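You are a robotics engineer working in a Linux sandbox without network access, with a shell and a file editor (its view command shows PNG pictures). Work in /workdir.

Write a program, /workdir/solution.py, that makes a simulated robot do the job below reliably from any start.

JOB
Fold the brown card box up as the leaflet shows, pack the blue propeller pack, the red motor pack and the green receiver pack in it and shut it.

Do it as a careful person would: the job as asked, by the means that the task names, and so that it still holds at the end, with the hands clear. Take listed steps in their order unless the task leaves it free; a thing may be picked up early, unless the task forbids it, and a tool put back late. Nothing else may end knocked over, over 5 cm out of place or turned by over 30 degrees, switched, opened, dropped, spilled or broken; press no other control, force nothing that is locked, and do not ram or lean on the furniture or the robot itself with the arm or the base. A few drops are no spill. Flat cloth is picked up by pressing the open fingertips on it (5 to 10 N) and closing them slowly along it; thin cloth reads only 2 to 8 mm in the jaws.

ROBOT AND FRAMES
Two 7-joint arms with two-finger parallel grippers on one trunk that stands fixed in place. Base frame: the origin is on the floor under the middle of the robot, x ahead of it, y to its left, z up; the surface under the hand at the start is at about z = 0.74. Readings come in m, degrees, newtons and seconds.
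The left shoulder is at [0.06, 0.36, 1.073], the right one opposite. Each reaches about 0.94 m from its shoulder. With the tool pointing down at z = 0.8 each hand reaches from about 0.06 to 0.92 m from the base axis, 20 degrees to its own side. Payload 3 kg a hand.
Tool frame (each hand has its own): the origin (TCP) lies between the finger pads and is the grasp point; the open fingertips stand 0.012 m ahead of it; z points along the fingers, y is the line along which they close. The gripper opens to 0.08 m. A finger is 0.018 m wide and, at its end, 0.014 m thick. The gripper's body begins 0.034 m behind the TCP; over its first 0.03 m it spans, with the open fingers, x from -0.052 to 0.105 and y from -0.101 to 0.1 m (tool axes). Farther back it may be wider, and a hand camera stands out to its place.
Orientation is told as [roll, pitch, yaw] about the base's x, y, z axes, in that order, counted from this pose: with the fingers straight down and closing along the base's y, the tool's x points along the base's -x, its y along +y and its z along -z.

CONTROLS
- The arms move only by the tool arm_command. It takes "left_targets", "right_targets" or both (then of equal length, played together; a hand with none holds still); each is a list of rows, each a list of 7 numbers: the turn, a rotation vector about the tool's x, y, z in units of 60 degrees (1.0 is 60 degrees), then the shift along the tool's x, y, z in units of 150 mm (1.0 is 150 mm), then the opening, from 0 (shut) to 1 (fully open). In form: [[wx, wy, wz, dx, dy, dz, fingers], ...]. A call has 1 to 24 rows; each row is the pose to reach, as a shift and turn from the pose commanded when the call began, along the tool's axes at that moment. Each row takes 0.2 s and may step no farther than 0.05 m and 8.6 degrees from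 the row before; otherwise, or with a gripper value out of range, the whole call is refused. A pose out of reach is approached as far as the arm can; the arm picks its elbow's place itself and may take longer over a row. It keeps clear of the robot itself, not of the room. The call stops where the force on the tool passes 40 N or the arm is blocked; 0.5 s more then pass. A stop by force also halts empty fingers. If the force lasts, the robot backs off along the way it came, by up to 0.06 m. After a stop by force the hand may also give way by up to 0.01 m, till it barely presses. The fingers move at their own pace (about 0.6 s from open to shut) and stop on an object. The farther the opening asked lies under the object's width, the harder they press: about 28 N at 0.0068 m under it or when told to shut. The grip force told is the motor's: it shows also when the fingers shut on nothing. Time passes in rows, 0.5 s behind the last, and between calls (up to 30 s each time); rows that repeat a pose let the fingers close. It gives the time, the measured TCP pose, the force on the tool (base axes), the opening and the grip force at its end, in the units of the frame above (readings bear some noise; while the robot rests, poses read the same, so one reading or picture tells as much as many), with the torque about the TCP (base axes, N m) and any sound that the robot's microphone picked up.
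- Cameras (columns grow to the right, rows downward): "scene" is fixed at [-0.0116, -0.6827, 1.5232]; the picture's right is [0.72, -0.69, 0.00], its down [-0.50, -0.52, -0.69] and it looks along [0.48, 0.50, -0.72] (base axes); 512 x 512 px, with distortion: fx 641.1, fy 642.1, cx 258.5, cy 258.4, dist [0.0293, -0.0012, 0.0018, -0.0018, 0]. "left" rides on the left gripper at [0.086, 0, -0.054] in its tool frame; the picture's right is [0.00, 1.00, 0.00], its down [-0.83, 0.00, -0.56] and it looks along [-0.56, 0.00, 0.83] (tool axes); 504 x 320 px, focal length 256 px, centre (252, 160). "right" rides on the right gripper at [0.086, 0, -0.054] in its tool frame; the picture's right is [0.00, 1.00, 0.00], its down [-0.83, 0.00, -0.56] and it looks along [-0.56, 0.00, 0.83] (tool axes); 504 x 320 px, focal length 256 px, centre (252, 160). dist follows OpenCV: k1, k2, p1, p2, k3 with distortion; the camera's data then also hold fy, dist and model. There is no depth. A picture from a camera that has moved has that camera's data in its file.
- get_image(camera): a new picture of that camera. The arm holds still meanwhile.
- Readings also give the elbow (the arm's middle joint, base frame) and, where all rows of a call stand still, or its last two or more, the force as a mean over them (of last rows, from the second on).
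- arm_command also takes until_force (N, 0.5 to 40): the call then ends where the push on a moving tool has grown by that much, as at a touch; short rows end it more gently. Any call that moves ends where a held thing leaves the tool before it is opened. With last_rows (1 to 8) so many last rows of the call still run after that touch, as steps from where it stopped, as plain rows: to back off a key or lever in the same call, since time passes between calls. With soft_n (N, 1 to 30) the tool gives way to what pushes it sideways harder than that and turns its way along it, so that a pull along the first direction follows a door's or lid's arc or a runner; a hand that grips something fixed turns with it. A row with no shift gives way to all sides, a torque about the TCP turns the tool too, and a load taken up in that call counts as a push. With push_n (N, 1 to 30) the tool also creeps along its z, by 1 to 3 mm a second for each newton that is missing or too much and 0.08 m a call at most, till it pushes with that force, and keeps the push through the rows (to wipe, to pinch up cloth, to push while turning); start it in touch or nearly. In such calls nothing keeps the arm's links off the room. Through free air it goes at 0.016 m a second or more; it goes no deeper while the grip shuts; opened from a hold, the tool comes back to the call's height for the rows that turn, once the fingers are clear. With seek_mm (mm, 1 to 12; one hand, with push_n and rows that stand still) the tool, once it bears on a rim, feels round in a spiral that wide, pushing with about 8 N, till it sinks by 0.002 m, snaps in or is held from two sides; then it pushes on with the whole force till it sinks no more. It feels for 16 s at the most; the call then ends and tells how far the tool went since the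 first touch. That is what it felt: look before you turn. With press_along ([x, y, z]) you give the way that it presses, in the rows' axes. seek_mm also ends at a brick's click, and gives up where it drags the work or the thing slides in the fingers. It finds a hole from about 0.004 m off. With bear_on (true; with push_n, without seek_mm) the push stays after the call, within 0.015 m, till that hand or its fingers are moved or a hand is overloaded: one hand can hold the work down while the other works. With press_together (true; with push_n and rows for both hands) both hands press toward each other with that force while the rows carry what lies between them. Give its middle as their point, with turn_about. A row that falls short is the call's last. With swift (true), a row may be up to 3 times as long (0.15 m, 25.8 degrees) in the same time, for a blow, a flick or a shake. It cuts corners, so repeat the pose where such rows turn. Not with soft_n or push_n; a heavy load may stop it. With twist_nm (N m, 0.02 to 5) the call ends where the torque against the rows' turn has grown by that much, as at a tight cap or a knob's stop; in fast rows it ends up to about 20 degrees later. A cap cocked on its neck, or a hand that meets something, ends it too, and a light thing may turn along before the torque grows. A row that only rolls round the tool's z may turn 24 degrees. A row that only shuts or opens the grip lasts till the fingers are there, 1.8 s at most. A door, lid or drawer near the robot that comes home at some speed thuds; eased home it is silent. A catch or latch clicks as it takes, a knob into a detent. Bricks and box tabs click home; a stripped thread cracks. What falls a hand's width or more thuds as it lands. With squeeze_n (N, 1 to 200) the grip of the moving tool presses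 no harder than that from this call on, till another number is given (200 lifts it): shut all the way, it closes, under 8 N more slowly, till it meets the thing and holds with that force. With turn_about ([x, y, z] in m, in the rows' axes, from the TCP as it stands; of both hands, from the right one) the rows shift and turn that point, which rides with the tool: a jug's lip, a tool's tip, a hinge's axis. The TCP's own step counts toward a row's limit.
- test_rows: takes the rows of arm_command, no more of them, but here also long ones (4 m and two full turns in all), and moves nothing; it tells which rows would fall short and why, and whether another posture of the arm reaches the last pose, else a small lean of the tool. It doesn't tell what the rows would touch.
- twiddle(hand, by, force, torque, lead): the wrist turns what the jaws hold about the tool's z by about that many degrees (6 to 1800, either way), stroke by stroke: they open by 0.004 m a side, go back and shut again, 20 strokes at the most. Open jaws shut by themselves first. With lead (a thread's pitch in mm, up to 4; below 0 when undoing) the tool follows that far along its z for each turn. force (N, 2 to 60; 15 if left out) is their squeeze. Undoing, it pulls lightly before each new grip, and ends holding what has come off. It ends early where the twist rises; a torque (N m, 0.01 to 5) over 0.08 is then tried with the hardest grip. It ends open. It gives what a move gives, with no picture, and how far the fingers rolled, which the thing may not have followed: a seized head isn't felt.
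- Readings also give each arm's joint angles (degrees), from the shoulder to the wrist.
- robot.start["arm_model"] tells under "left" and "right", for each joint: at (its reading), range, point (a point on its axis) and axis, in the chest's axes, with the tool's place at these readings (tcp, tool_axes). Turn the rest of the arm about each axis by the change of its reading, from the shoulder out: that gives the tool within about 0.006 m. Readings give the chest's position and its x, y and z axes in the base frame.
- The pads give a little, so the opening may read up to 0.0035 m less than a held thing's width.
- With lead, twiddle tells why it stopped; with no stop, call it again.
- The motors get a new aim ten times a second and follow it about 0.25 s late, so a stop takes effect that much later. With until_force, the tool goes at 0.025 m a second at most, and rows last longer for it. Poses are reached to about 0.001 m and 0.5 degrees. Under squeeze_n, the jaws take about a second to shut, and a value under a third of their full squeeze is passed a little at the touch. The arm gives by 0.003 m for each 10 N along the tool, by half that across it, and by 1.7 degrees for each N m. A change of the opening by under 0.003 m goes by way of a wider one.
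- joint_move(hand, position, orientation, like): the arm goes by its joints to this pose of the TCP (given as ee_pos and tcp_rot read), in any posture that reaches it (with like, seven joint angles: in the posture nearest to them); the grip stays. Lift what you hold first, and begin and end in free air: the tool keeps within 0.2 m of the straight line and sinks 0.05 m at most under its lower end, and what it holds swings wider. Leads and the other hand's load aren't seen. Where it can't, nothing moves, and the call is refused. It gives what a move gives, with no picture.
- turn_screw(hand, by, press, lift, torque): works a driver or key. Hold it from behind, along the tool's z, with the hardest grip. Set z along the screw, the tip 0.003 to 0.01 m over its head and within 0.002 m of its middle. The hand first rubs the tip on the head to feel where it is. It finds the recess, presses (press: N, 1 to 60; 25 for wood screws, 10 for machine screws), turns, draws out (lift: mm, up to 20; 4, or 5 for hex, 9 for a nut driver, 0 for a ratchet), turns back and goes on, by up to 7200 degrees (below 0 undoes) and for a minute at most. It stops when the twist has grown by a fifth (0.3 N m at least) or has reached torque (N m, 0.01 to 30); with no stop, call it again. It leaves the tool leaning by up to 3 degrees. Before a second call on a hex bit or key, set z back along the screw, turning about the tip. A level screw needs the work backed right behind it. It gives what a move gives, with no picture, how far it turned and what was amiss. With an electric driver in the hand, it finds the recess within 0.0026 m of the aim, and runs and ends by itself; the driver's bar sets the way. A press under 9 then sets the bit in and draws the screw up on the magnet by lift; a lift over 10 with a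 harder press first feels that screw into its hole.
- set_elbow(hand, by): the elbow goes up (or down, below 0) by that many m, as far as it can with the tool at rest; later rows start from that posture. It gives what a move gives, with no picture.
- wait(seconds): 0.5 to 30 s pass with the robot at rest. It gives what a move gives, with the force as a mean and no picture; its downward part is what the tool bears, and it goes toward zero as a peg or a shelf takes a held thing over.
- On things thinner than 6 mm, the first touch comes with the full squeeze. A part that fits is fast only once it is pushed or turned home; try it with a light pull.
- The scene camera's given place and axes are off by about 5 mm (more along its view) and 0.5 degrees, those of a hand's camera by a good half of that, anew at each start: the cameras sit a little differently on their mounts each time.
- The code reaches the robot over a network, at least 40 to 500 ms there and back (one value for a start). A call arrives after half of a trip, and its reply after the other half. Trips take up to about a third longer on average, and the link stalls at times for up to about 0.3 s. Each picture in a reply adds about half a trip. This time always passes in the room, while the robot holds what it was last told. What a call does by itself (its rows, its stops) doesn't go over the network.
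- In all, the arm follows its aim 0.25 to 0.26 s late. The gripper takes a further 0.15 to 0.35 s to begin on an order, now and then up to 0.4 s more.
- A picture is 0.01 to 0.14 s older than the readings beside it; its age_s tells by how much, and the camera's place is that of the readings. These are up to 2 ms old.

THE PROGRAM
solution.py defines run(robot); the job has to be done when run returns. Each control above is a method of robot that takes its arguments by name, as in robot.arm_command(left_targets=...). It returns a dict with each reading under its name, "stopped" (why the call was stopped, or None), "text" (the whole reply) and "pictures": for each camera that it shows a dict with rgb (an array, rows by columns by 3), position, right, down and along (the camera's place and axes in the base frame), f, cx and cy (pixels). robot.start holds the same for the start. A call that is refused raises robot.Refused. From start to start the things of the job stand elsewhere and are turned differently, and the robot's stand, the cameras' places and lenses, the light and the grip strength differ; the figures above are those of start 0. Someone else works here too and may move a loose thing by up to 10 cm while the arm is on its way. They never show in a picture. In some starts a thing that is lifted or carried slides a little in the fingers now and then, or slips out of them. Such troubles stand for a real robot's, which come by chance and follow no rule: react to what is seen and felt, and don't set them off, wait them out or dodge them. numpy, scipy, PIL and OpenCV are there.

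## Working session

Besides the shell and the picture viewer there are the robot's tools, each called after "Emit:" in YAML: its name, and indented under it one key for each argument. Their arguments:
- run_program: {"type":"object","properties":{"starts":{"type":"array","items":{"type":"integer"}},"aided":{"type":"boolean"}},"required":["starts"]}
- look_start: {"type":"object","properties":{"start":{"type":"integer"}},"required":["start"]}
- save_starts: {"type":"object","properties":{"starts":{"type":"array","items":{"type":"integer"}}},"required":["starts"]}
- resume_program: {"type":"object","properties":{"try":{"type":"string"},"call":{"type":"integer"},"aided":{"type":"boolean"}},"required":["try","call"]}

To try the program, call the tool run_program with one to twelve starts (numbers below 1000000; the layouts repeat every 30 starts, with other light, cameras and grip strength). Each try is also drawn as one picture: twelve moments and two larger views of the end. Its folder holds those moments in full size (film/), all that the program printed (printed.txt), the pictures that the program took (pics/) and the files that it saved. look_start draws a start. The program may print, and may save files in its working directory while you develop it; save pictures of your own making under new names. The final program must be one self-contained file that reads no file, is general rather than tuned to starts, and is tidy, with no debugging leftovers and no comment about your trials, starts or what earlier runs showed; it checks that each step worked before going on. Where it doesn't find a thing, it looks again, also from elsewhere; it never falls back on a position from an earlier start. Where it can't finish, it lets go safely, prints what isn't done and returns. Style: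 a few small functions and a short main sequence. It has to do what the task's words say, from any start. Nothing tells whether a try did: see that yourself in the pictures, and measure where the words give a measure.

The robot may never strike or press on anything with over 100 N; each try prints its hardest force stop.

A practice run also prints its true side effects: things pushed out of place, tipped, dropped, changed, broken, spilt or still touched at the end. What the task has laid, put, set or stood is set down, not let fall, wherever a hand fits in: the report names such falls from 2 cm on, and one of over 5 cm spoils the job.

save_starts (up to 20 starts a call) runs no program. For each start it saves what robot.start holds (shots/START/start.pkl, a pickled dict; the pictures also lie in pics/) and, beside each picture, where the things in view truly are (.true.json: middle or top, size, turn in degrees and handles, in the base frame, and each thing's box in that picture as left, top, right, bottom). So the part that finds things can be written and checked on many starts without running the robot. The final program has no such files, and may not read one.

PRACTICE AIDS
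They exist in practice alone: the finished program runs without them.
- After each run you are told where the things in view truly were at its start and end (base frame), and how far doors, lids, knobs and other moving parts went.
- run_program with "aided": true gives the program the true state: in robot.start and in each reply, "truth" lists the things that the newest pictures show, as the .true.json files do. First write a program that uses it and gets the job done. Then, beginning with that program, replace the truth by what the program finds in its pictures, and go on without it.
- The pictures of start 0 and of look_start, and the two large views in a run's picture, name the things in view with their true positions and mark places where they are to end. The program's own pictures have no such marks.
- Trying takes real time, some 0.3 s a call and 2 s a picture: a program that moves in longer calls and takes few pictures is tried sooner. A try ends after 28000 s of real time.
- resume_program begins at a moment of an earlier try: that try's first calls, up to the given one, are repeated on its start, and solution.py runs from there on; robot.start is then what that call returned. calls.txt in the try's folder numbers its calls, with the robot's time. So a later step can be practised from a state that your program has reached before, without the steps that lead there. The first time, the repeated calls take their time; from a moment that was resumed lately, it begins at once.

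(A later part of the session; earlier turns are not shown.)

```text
truly, parts that move: brown card box back wall turns from 90 (shut) to 0 (open) degrees: -0 at the start, -0.5 to 32 on the way, 32 at the end; brown card box right side turns from 90 (shut) to 0 (open) degrees: -0 at the start, -0 to 127.5 on the way, 88.9 at the end; brown card box right back ear turns from 90 (shut) to 0 (open) degrees: 0 at the start, 0 to 168.4 on the way, 91.5 at the end; brown card box left side turns from 90 (shut) to 0 (open) degrees: -0 at the start, -0 to 125.6 on the way, 88.9 at the end; brown card box left back ear turns from 90 (shut) to 0 (open) degrees: 0 at the start, 0 to 166.5 on the way, 90.1 at the end; brown card box front wall turns from 90 (shut) to 0 (open) degrees: -0 at the start, -0.5 to 90.5 on the way, 89.5 at the end; brown card box lid turns from 90 (shut) to 0 (open) degrees: 0 at the start, -1 to 13.8 on the way, 2 at the end; brown card box left front ear turns from 90 (shut) to 0 (open) degrees: -0 at the start, -0 to 167.3 on the way, 89.7 at the end
While trying to fold the far wing to 19 degrees: a move was stopped: out of reach
While trying to fold the far wing to 19 degrees: a move was stopped: out of reach
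While trying to fold the far wing to 19 degrees: a move was stopped: out of reach
While trying to fold the far wing to 19 degrees: a move was stopped: out of reach
While trying to fold the far wing to 19 degrees: a move was stopped: out of reach
While trying to fold the far wing to 19 degrees: a move was stopped: out of reach
Stopped: could not fold the far wing to 19 degrees. Not done: crease the lid, pack the packs, shut the box.

start 384: the program ran to its end; ended at 920 s after 419 calls; force stops 2, the hardest at 40 N; side effects: none; picture: runs/148_start384/film.png
truly, at the start (base frame, m): brown card box middle [0.5, -0.171, 0.741], turned 161.0 degrees; blue propeller pack middle [0.406, 0.07, 0.749], turned 73.0 degrees; brown card box inside top [0.5, -0.173, 0.743], turned 161.0 degrees; red motor pack middle [0.489, 0.074, 0.75], turned -103.0 degrees; green receiver pack middle [0.578, 0.103, 0.748], turned -74.0 degrees; box leaflet middle [0.749, -0.22, 0.873], turned -90.0 degrees; light switch middle [0.836, 0.16, 1.15], turned to 9.0 degrees (shut -9.0, open 9.0); brown card box left back ear middle [0.555, -0.309, 0.741], turned to 0.0 degrees (shut 90.0, open 0.0); brown card box left side middle [0.592, -0.203, 0.741], turned to 0.0 degrees (shut 90.0, open 0.0); label carton middle [0.783, -0.275, 1.249], turned -94.0 degrees; brown card box back wall middle [0.463, -0.277, 0.741], turned to 0.0 degrees (shut 90.0, open 0.0); lens carton middle [0.783, -0.191, 1.247], turned -89.0 degrees; brown card box left lid wing middle [0.509, -0.41, 0.741], turned to 0.0 degrees (shut 90.0, open 0.0); lamp strip carton middle [0.783, -0.367, 1.262], turned -87.0 degrees; brown card box left front ear middle [0.629, -0.097, 0.741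], turned to 0.0 degrees (shut 90.0, open 0.0); door lever middle [0.872, 0.512, 1.021], turned to -0.0 degrees (shut 0.0, open 40.0)
truly, at the end (base frame, m): brown card box wall top middle [0.461, 0.051, 0.793], turned to 81.9 degrees (shut 90.0, open 0.0); brown card box lid flap middle [0.461, 0.044, 0.773], turned to 91.0 degrees (shut 90.0, open 0.0); brown card box inner wall middle [0.461, 0.047, 0.768], turned to 97.2 degrees (shut 90.0, open 0.0); brown card box front wall middle [0.461, 0.055, 0.767], turned to 89.5 degrees (shut 90.0, open 0.0); brown card box lid middle [0.463, -0.037, 0.793], turned to 89.2 degrees (shut 90.0, open 0.0); brown card box left lid wing middle [0.531, -0.031, 0.773], turned to 87.8 degrees (shut 90.0, open 0.0); brown card box left side middle [0.535, -0.03, 0.767], turned to 89.2 degrees (shut 90.0, open 0.0); brown card box back wall middle [0.466, -0.119, 0.767], turned to 90.3 degrees (shut 90.0, open 0.0); brown card box right lid wing middle [0.396, -0.035, 0.773], turned to 88.7 degrees (shut 90.0, open 0.0); brown card box right side middle [0.391, -0.034, 0.767], turned to 89.2 degrees (shut 90.0, open 0.0); box leaflet middle [0.749, -0.22, 0.873], turned -90.0 degrees; light switch middle [0.836, 0.16, 1.15], turned to 9.0 degrees (shut -9.0, open 9.0); lens carton middle [0.783, -0.191, 1.247], turned -89.0 degrees; label carton middle [0.783, -0.275, 1.249], turned -94.0 degrees; bearing carton middle [0.783, -0.012, 1.243], turned -87.0 degrees; skid carton middle [0.783, -0.103, 1.255], turned -92.0 degrees
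truly, parts that move: light switch turns from -9 (shut) to 9 (open) degrees: 9 at the start, 9 to 9 on the way, 9 at the end; brown card box left back ear turns from 90 (shut) to 0 (open) degrees: 0 at the start, 0 to 165.7 on the way, 89.8 at the end; brown card box left side turns from 90 (shut) to 0 (open) degrees: 0 at the start, 0 to 125.4 on the way, 89.2 at the end; brown card box back wall turns from 90 (shut) to 0 (open) degrees: 0 at the start, -0.7 to 90.5 on the way, 90.3 at the end; brown card box left lid wing turns from 90 (shut) to 0 (open) degrees: 0 at the start, 0 to 170.8 on the way, 87.8 at the end; brown card box left front ear turns from 90 (shut) to 0 (open) degrees: 0 at the start, 0 to 166.7 on the way, 89.6 at the end; door lever turns from 0 (shut) to 40 (open) degrees: -0 at the start, -0 to -0 on the way, -0 at the end; brown card box right back ear turns from 90 (shut) to 0 (open) degrees: 0 at the start, 0 to 165.6 on the way, 89.8 at the end
The box is folded, packed and shut.

start 385: the program ran to its end; ended at 1152 s after 468 calls; force stops 1, the hardest at 40 N; side effects: none; picture: runs/148_start385/film.png
truly, at the start (base frame, m): brown card box middle [0.498, -0.179, 0.741], turned 167.0 degrees; blue propeller pack middle [0.423, 0.072, 0.749], turned -144.0 degrees; brown card box inside top [0.498, -0.181, 0.743], turned 167.0 degrees; red motor pack middle [0.651, 0.06, 0.75], turned -60.0 degrees; green receiver pack middle [0.534, 0.141, 0.748], turned -84.0 degrees; label carton middle [0.783, -0.275, 1.249], turned -94.0 degrees; lens carton middle [0.783, -0.191, 1.247], turned -89.0 degrees; lamp strip carton middle [0.783, -0.367, 1.262], turned -87.0 degrees; connector carton middle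 [0.783, -0.457, 1.24], turned -92.0 degrees; box leaflet middle [0.749, -0.22, 0.873], turned -90.0 degrees; brown card box left back ear middle [0.568, -0.31, 0.741], turned to 0.0 degrees (shut 90.0, open 0.0); brown card box left side middle [0.593, -0.201, 0.741], turned to -0.0 degrees (shut 90.0, open 0.0); brown card box back wall middle [0.473, -0.289, 0.741], turned to -0.0 degrees (shut 90.0, open 0.0); brown card box left lid wing middle [0.533, -0.415, 0.741], turned to 0.0 degrees (shut 90.0, open 0.0); brown card box lid middle [0.449, -0.393, 0.741], turned to 0.0 degrees (shut 90.0, open 0.0); brown card box right back ear middle [0.379, -0.267, 0.741], turned to 0.0 degrees (shut 90.0, open 0.0)
truly, at the end (base frame, m): brown card box wall top middle [0.472, 0.035, 0.793], turned to 82.3 degrees (shut 90.0, open 0.0); brown card box lid flap middle [0.472, 0.028, 0.773], turned to 90.6 degrees (shut 90.0, open 0.0); brown card box inner wall middle [0.472, 0.031, 0.768], turned to 96.8 degrees (shut 90.0, open 0.0); brown card box front wall middle [0.473, 0.038, 0.767], turned to 89.5 degrees (shut 90.0, open 0.0); brown card box lid middle [0.467, -0.053, 0.793], turned to 89.6 degrees (shut 90.0, open 0.0); brown card box left lid wing middle [0.535, -0.054, 0.773], turned to 88.5 degrees (shut 90.0, open 0.0); brown card box back wall middle [0.463, -0.135, 0.767], turned to 90.0 degrees (shut 90.0, open 0.0); brown card box left side middle [0.54, -0.052, 0.767], turned to 89.2 degrees (shut 90.0, open 0.0); brown card box right lid wing middle [0.401, -0.046, 0.773], turned to 89.9 degrees (shut 90.0, open 0.0); brown card box right side middle [0.396, -0.044, 0.767], turned to 89.2 degrees (shut 90.0, open 0.0); box leaflet middle [0.749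, -0.22, 0.873], turned -90.0 degrees; label carton middle [0.783, -0.275, 1.249], turned -94.0 degrees; lens carton middle [0.783, -0.191, 1.247], turned -89.0 degrees; lamp strip carton middle [0.783, -0.367, 1.262], turned -87.0 degrees
truly, parts that move: brown card box left back ear turns from 90 (shut) to 0 (open) degrees: 0 at the start, 0 to 165.5 on the way, 89.6 at the end; brown card box left side turns from 90 (shut) to 0 (open) degrees: -0 at the start, -0 to 125.5 on the way, 89.2 at the end; brown card box back wall turns from 90 (shut) to 0 (open) degrees: -0 at the start, -0.4 to 90.5 on the way, 90 at the end; brown card box left lid wing turns from 90 (shut) to 0 (open) degrees: 0 at the start, 0 to 169.8 on the way, 88.5 at the end; brown card box lid turns from 90 (shut) to 0 (open) degrees: 0 at the start, -2.8 to 89.6 on the way, 89.6 at the end; brown card box right back ear turns from 90 (shut) to 0 (open) degrees: 0 at the start, 0 to 166.2 on the way, 89.6 at the end; brown card box right lid wing turns from 90 (shut) to 0 (open) degrees: 0 at the start, -0.1 to 171.3 on the way, 89.9 at the end; brown card box right front ear turns from 90 (shut) to 0 (open) degrees: -0 at the start, -0 to 166 on the way, 89.6 at the end
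While trying to pack the green receiver pack: the green receiver pack slipped out of the fingers
While trying to pack the green receiver pack: the green receiver pack is not in the fingers
The box is folded, packed and shut.

start 386: the program ran to its end; ended at 948 s after 410 calls; force stops 1, the hardest at 40 N; side effects: none; picture: runs/148_start386/film.png
truly, at the start (base frame, m): brown card box middle [0.44, -0.206, 0.741], turned 165.0 degrees; blue propeller pack middle [0.53, 0.113, 0.749], turned -64.0 degrees; brown card box inside top [0.439, -0.208, 0.743], turned 165.0 degrees; red motor pack middle [0.627, 0.075, 0.75], turned 32.0 degrees; green receiver pack middle [0.351, 0.115, 0.748], turned 41.0 degrees; box leaflet middle [0.699, -0.22, 0.873], turned -90.0 degrees; label carton middle [0.733, -0.275, 1.249], turned -94.0 degrees; brown card box left back ear middle [0.505, -0.339, 0.741], turned to 0.0 degrees (shut 90.0, open 0.0); brown card box left side middle [0.534, -0.231, 0.741], turned to -0.0 degrees (shut 90.0, open 0.0); lamp strip carton middle [0.733, -0.367, 1.262], turned -87.0 degrees; lens carton middle [0.733, -0.191, 1.247], turned -89.0 degrees; brown card box left lid wing middle [0.467, -0.443, 0.741], turned to 0.0 degrees (shut 90.0, open 0.0); brown card box back wall middle [0.411, -0.315, 0.741], turned to -0.0 degrees (shut 90.0, open 0.0); brown card box left front ear middle [0.562, -0.122, 0.741], turned to -0.0 degrees (shut 90.0, open 0.0); skid carton middle [0.733, -0.103, 1.255], turned -92.0 degrees; brown card box lid middle [0.384, -0.418, 0.741], turned to 0.0 degrees (shut 90.0, open 0.0)
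truly, at the end (base frame, m): brown card box wall top middle [0.417, 0.03, 0.793], turned to 85.4 degrees (shut 90.0, open 0.0); brown card box lid flap middle [0.416, 0.022, 0.774], turned to 88.3 degrees (shut 90.0, open 0.0); brown card box inner wall middle [0.417, 0.026, 0.768], turned to 93.7 degrees (shut 90.0, open 0.0); brown card box front wall middle [0.417, 0.033, 0.767], turned to 89.5 degrees (shut 90.0, open 0.0); brown card box lid middle [0.415, -0.061, 0.794], turned to 91.3 degrees (shut 90.0, open 0.0); brown card box left lid wing middle [0.483, -0.058, 0.774], turned to 89.2 degrees (shut 90.0, open 0.0); brown card box left side middle [0.487, -0.055, 0.767], turned to 89.1 degrees (shut 90.0, open 0.0); brown card box back wall middle [0.414, -0.141, 0.767], turned to 87.8 degrees (shut 90.0, open 0.0); brown card box right lid wing middle [0.348, -0.056, 0.774], turned to 88.7 degrees (shut 90.0, open 0.0); brown card box right side middle [0.343, -0.053, 0.767], turned to 89.1 degrees (shut 90.0, open 0.0); box leaflet middle [0.699, -0.22, 0.873], turned -90.0 degrees; light switch middle [0.786, 0.16, 1.15], turned to 9.0 degrees (shut -9.0, open 9.0); label carton middle [0.733, -0.275, 1.249], turned -94.0 degrees; lens carton middle [0.733, -0.191, 1.247], turned -89.0 degrees; lamp strip carton middle [0.733, -0.367, 1.262], turned -87.0 degrees; skid carton middle [0.733, -0.103, 1.255], turned -92.0 degrees
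truly, parts that move: brown card box left back ear turns from 90 (shut) to 0 (open) degrees: 0 at the start, 0 to 167.4 on the way, 89.6 at the end; brown card box left side turns from 90 (shut) to 0 (open) degrees: -0 at the start, -0 to 127.9 on the way, 89.1 at the end; brown card box left lid wing turns from 90 (shut) to 0 (open) degrees: 0 at the start, 0 to 172 on the way, 89.2 at the end; brown card box back wall turns from 90 (shut) to 0 (open) degrees: -0 at the start, -0.5 to 90.5 on the way, 87.8 at the end; brown card box left front ear turns from 90 (shut) to 0 (open) degrees: -0 at the start, -0 to 165.5 on the way, 89.6 at the end; brown card box lid turns from 90 (shut) to 0 (open) degrees: 0 at the start, -2.3 to 91.3 on the way, 91.3 at the end; brown card box right back ear turns from 90 (shut) to 0 (open) degrees: 0 at the start, 0 to 167.6 on the way, 89.6 at the end; brown card box right side turns from 90 (shut) to 0 (open) degrees: -0 at the start, -0.1 to 126.5 on the way, 89.1 at the end
While trying to turn up the flap's edge: a move was stopped: stopped in row 2 (left hand): the arm was blocked (hand on something outside); the commanded pose is now the measured one
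The box is folded, packed and shut.

start 387: the program ran to its end; ended at 1077 s after 449 calls; force stops 3, the hardest at 40 N; side effects: none; picture: runs/148_start387/film.png
truly, at the start (base frame, m): brown card box middle [0.471, -0.251, 0.741], turned -178.0 degrees; blue propeller pack middle [0.338, 0.022, 0.749], turned -85.0 degrees; brown card box inside top [0.471, -0.252, 0.743], turned -178.0 degrees; red motor pack middle [0.464, -0.004, 0.75], turned 157.0 degrees; green receiver pack middle [0.601, -0.003, 0.748], turned -120.0 degrees; bearing carton middle [0.733, -0.062, 1.243], turned -87.0 degrees; label carton middle [0.733, -0.325, 1.249], turned -94.0 degrees; brown card box back wall middle [0.475, -0.363, 0.741], turned to -0.0 degrees (shut 90.0, open 0.0); lens carton middle [0.733, -0.241, 1.247], turned -89.0 degrees; brown card box right back ear middle [0.378, -0.365, 0.741], turned to 0.0 degrees (shut 90.0, open 0.0); box leaflet middle [0.699, -0.27, 0.873], turned -90.0 degrees; brown card box right side middle [0.374, -0.254, 0.741], turned to -0.0 degrees (shut 90.0, open 0.0); brown card box left back ear middle [0.572, -0.359, 0.741], turned to 0.0 degrees (shut 90.0, open 0.0); lamp strip carton middle [0.733, -0.417, 1.262], turned -87.0 degrees; brown card box left side middle [0.569, -0.247, 0.741], turned to -0.0 degrees (shut 90.0, open 0.0); brown card box lid middle [0.478, -0.47, 0.741], turned to 0.0 degrees (shut 90.0, open 0.0)
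truly, at the end (base frame, m): brown card box middle [0.419, -0.053, 0.741], turned 179.0 degrees; brown card box wall top middle [0.42, 0.031, 0.793], turned to 83.6 degrees (shut 90.0, open 0.0); brown card box lid flap middle [0.42, 0.023, 0.774], turned to 88.6 degrees (shut 90.0, open 0.0); brown card box inner wall middle [0.42, 0.027, 0.768], turned to 95.6 degrees (shut 90.0, open 0.0); brown card box front wall middle [0.42, 0.034, 0.767], turned to 89.5 degrees (shut 90.0, open 0.0); brown card box lid middle [0.419, -0.06, 0.794], turned to 91.1 degrees (shut 90.0, open 0.0); brown card box left lid wing middle [0.486, -0.057, 0.774], turned to 89.3 degrees (shut 90.0, open 0.0); brown card box back wall middle [0.418, -0.14, 0.767], turned to 88.1 degrees (shut 90.0, open 0.0); brown card box left side middle [0.491, -0.054, 0.767], turned to 89.1 degrees (shut 90.0, open 0.0); brown card box right lid wing middle [0.351, -0.055, 0.774], turned to 87.9 degrees (shut 90.0, open 0.0); brown card box right side middle [0.347, -0.052, 0.767], turned to 89.1 degrees (shut 90.0, open 0.0); box leaflet middle [0.699, -0.27, 0.873], turned -90.0 degrees; light switch middle [0.786, 0.11, 1.15], turned to 9.0 degrees (shut -9.0, open 9.0); lens carton middle [0.733, -0.241, 1.247], turned -89.0 degrees; label carton middle [0.733, -0.325, 1.249], turned -94.0 degrees; bearing carton middle [0.733, -0.062, 1.243], turned -87.0 degrees
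truly, parts that move: brown card box back wall turns from 90 (shut) to 0 (open) degrees: -0 at the start, -0.6 to 90.5 on the way, 88.1 at the end; brown card box right back ear turns from 90 (shut) to 0 (open) degrees: 0 at the start, 0 to 166.1 on the way, 89.5 at the end; brown card box right side turns from 90 (shut) to 0 (open) degrees: -0 at the start, -0.1 to 127.2 on the way, 89.1 at the end; brown card box left back ear turns from 90 (shut) to 0 (open) degrees: 0 at the start, 0 to 169.2 on the way, 89.9 at the end; brown card box left side turns from 90 (shut) to 0 (open) degrees: -0 at the start, -0 to 126.1 on the way, 89.1 at the end; brown card box lid turns from 90 (shut) to 0 (open) degrees: 0 at the start, -2.1 to 91.1 on the way, 91.1 at the end; brown card box right front ear turns from 90 (shut) to 0 (open) degrees: -0 at the start, -0 to 165.6 on the way, 89.6 at the end; brown card box inner wall turns from 90 (shut) to 0 (open) degrees: 0 at the start, 0 to 103.4 on the way, 95.6 at the end
The box is folded, packed and shut.

start 388: the program ran to its end; ended at 869 s after 386 calls; force stops 1, the hardest at 40 N; side effects: none; picture: runs/148_start388/film.png
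truly, at the start (base frame, m): brown card box middle [0.46, -0.112, 0.741], turned 174.0 degrees; blue propeller pack middle [0.462, 0.225, 0.749], turned 30.0 degrees; brown card box inside top [0.46, -0.114, 0.743], turned 174.0 degrees; red motor pack middle [0.473, 0.14, 0.75], turned 149.0 degrees; green receiver pack middle [0.575, 0.101, 0.748], turned 113.0 degrees; box leaflet middle [0.751, -0.156, 0.873], turned -89.0 degrees; brown card box left back ear middle [0.545, -0.233, 0.741], turned to 0.0 degrees (shut 90.0, open 0.0); brown card box left side middle [0.556, -0.122, 0.741], turned to -0.0 degrees (shut 90.0, open 0.0); brown card box back wall middle [0.448, -0.224, 0.741], turned to -0.0 degrees (shut 90.0, open 0.0); brown card box left lid wing middle [0.523, -0.343, 0.741], turned to 0.0 degrees (shut 90.0, open 0.0); brown card box inner wall middle [0.477, 0.056, 0.741], turned to 0.0 degrees (shut 90.0, open 0.0); brown card box lid middle [0.437, -0.33, 0.741], turned to 0.0 degrees (shut 90.0, open 0.0); brown card box wall top middle [0.474, 0.028, 0.741], turned to -0.0 degrees (shut 90.0, open 0.0); brown card box left front ear middle [0.568, -0.01, 0.741], turned to -0.0 degrees (shut 90.0, open 0.0); brown card box front wall middle [0.471, -0.001, 0.741], turned to -0.0 degrees (shut 90.0, open 0.0); brown card box right back ear middle [0.352, -0.213, 0.741], turned to 0.0 degrees (shut 90.0, open 0.0)
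truly, at the end (base frame, m): brown card box wall top middle [0.466, 0.059, 0.793], turned to 83.3 degrees (shut 90.0, open 0.0); brown card box lid flap middle [0.466, 0.052, 0.774], turned to 90.8 degrees (shut 90.0, open 0.0); brown card box inner wall middle [0.466, 0.055, 0.768], turned to 95.9 degrees (shut 90.0, open 0.0); brown card box front wall middle [0.466, 0.062, 0.767], turned to 89.5 degrees (shut 90.0, open 0.0); brown card box lid middle [0.466, -0.029, 0.794], turned to 89.3 degrees (shut 90.0, open 0.0); brown card box left lid wing middle [0.534, -0.026, 0.774], turned to 88.2 degrees (shut 90.0, open 0.0); brown card box left side middle [0.538, -0.024, 0.767], turned to 89.1 degrees (shut 90.0, open 0.0); brown card box back wall middle [0.467, -0.111, 0.767], turned to 90.0 degrees (shut 90.0, open 0.0); brown card box right lid wing middle [0.399, -0.026, 0.774], turned to 89.3 degrees (shut 90.0, open 0.0); brown card box right side middle [0.394, -0.025, 0.767], turned to 89.1 degrees (shut 90.0, open 0.0); box leaflet middle [0.751, -0.156, 0.873], turned -89.0 degrees
truly, parts that move: brown card box left back ear turns from 90 (shut) to 0 (open) degrees: 0 at the start, 0 to 166 on the way, 89.6 at the end; brown card box left side turns from 90 (shut) to 0 (open) degrees: -0 at the start, -0 to 125.2 on the way, 89.1 at the end; brown card box back wall turns from 90 (shut) to 0 (open) degrees: -0 at the start, -0.4 to 90.5 on the way, 90 at the end; brown card box left lid wing turns from 90 (shut) to 0 (open) degrees: 0 at the start, 0 to 171.1 on the way, 88.2 at the end; brown card box inner wall turns from 90 (shut) to 0 (open) degrees: 0 at the start, 0 to 100.7 on the way, 95.9 at the end; brown card box lid turns from 90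 (shut) to 0 (open) degrees: 0 at the start, -3.4 to 89.3 on the way, 89.3 at the end; brown card box wall top turns from 90 (shut) to 0 (open) degrees: -0 at the start, -0.1 to 98 on the way, 83.3 at the end; brown card box left front ear turns from 90 (shut) to 0 (open) degrees: -0 at the start, -0 to 165.6 on the way, 89.6 at the end
The box is folded, packed and shut.

start 389: the program ran to its end; ended at 1013 s after 438 calls; force stops 1, the hardest at 40 N; side effects: none; picture: runs/148_start389/film.png
truly, at the start (base frame, m): brown card box middle [0.458, -0.207, 0.741], turned -173.0 degrees; blue propeller pack middle [0.398, 0.103, 0.749], turned -32.0 degrees; brown card box inside top [0.459, -0.209, 0.743], turned -173.0 degrees; red motor pack middle [0.412, 0.029, 0.75], turned -174.0 degrees; green receiver pack middle [0.527, 0.074, 0.748], turned -71.0 degrees; lamp strip carton middle [0.733, -0.367, 1.262], turned -87.0 degrees; box leaflet middle [0.701, -0.236, 0.873], turned -90.0 degrees; brown card box left lid wing middle [0.57, -0.418, 0.741], turned to 0.0 degrees (shut 90.0, open 0.0); brown card box left back ear middle [0.567, -0.307, 0.741], turned to 0.0 degrees (shut 90.0, open 0.0); brown card box lid middle [0.483, -0.425, 0.741], turned to 0.0 degrees (shut 90.0, open 0.0); brown card box back wall middle [0.471, -0.318, 0.741], turned to -0.0 degrees (shut 90.0, open 0.0); brown card box lid flap middle [0.495, -0.526, 0.741], turned to 0.0 degrees (shut 90.0, open 0.0); brown card box right lid wing middle [0.397, -0.438, 0.741], turned to 0.0 degrees (shut 90.0, open 0.0); brown card box left side middle [0.555, -0.196, 0.741], turned to -0.0 degrees (shut 90.0, open 0.0); brown card box right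 back ear middle [0.375, -0.329, 0.741], turned to 0.0 degrees (shut 90.0, open 0.0); brown card box left front ear middle [0.542, -0.084, 0.741], turned to -0.0 degrees (shut 90.0, open 0.0)
truly, at the end (base frame, m): brown card box wall top middle [0.411, 0.031, 0.793], turned to 83.3 degrees (shut 90.0, open 0.0); brown card box lid flap middle [0.411, 0.023, 0.772], turned to 88.7 degrees (shut 90.0, open 0.0); brown card box inner wall middle [0.411, 0.027, 0.768], turned to 95.8 degrees (shut 90.0, open 0.0); brown card box front wall middle [0.411, 0.034, 0.767], turned to 89.5 degrees (shut 90.0, open 0.0); brown card box lid middle [0.412, -0.058, 0.793], turned to 91.2 degrees (shut 90.0, open 0.0); brown card box left lid wing middle [0.48, -0.054, 0.773], turned to 89.4 degrees (shut 90.0, open 0.0); brown card box left side middle [0.484, -0.051, 0.767], turned to 89.2 degrees (shut 90.0, open 0.0); brown card box back wall middle [0.413, -0.14, 0.767], turned to 88.6 degrees (shut 90.0, open 0.0); brown card box right lid wing middle [0.345, -0.056, 0.773], turned to 87.8 degrees (shut 90.0, open 0.0); brown card box right side middle [0.341, -0.053, 0.767], turned to 89.2 degrees (shut 90.0, open 0.0); box leaflet middle [0.701, -0.236, 0.873], turned -90.0 degrees; lamp strip carton middle [0.733, -0.367, 1.262], turned -87.0 degrees
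truly, parts that move: brown card box left lid wing turns from 90 (shut) to 0 (open) degrees: 0 at the start, 0 to 171.9 on the way, 89.4 at the end; brown card box left back ear turns from 90 (shut) to 0 (open) degrees: 0 at the start, 0 to 166.6 on the way, 89.5 at the end; brown card box lid turns from 90 (shut) to 0 (open) degrees: 0 at the start, -2.4 to 91.2 on the way, 91.2 at the end; brown card box back wall turns from 90 (shut) to 0 (open) degrees: -0 at the start, -0.7 to 90.5 on the way, 88.6 at the end; brown card box lid flap turns from 90 (shut) to 0 (open) degrees: 0 at the start, -6.2 to 118.6 on the way, 88.7 at the end; brown card box right lid wing turns from 90 (shut) to 0 (open) degrees: 0 at the start, 0 to 169.1 on the way, 87.8 at the end; brown card box left side turns from 90 (shut) to 0 (open) degrees: -0 at the start, -0 to 125.5 on the way, 89.2 at the end; brown card box right back ear turns from 90 (shut) to 0 (open) degrees: 0 at the start, 0 to 166.3 on the way, 89.7 at the end
The box is folded, packed and shut.
```

```bash
cd /workdir; wc -l src/*; cat runs/148_start376/printed.txt; echo ------; cat runs/148_start379/printed.txt; ls runs/148_start376/pics | tail -30
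```

```text
   23 src/aided.py
   77 src/debug.py
  399 src/fold.py
  364 src/main.py
  171 src/motion.py
   43 src/scan.py
   12 src/t1.py
   34 src/t10.py
    9 src/t11.py
   13 src/t2.py
   21 src/t3.py
   21 src/t4.py
   31 src/t5.py
    8 src/t6.py
    2 src/t7.py
   14 src/t8.py
    9 src/t9.py
    8 src/tr.py
  378 src/vision.py
 1637 total
While trying to shut the lid: the flap came down on the front wall
While trying to shut the lid: a move was stopped: out of reach
While trying to shut the lid: the box was not seen with its lid ajar
Stopped: the box was not found. Not done: shut the box.
------
While trying to fold the far wing to 19 degrees: a move was stopped: out of reach
While trying to fold the far wing to 19 degrees: a move was stopped: out of reach
While trying to fold the far wing to 19 degrees: a move was stopped: out of reach
While trying to fold the far wing to 19 degrees: a move was stopped: out of reach
While trying to fold the far wing to 19 degrees: a move was stopped: out of reach
While trying to fold the far wing to 19 degrees: a move was stopped: out of reach
Stopped: could not fold the far wing to 19 degrees. Not done: crease the lid, pack the packs, shut the box.
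472_left.json
472_left.png
481_left.json
481_left.png
483_right.json
483_right.png
494_left.json
494_left.png
502_left.json
502_left.png
503_right.json
503_right.png
516_left.json
516_left.png
522_left.json
522_left.png
523_right.json
523_right.png
525_left.json
525_left.png
526_right.json
526_right.png
528_left.json
528_left.png
529_right.json
529_right.png
531_left.json
531_left.png
532_right.json
532_right.png
```

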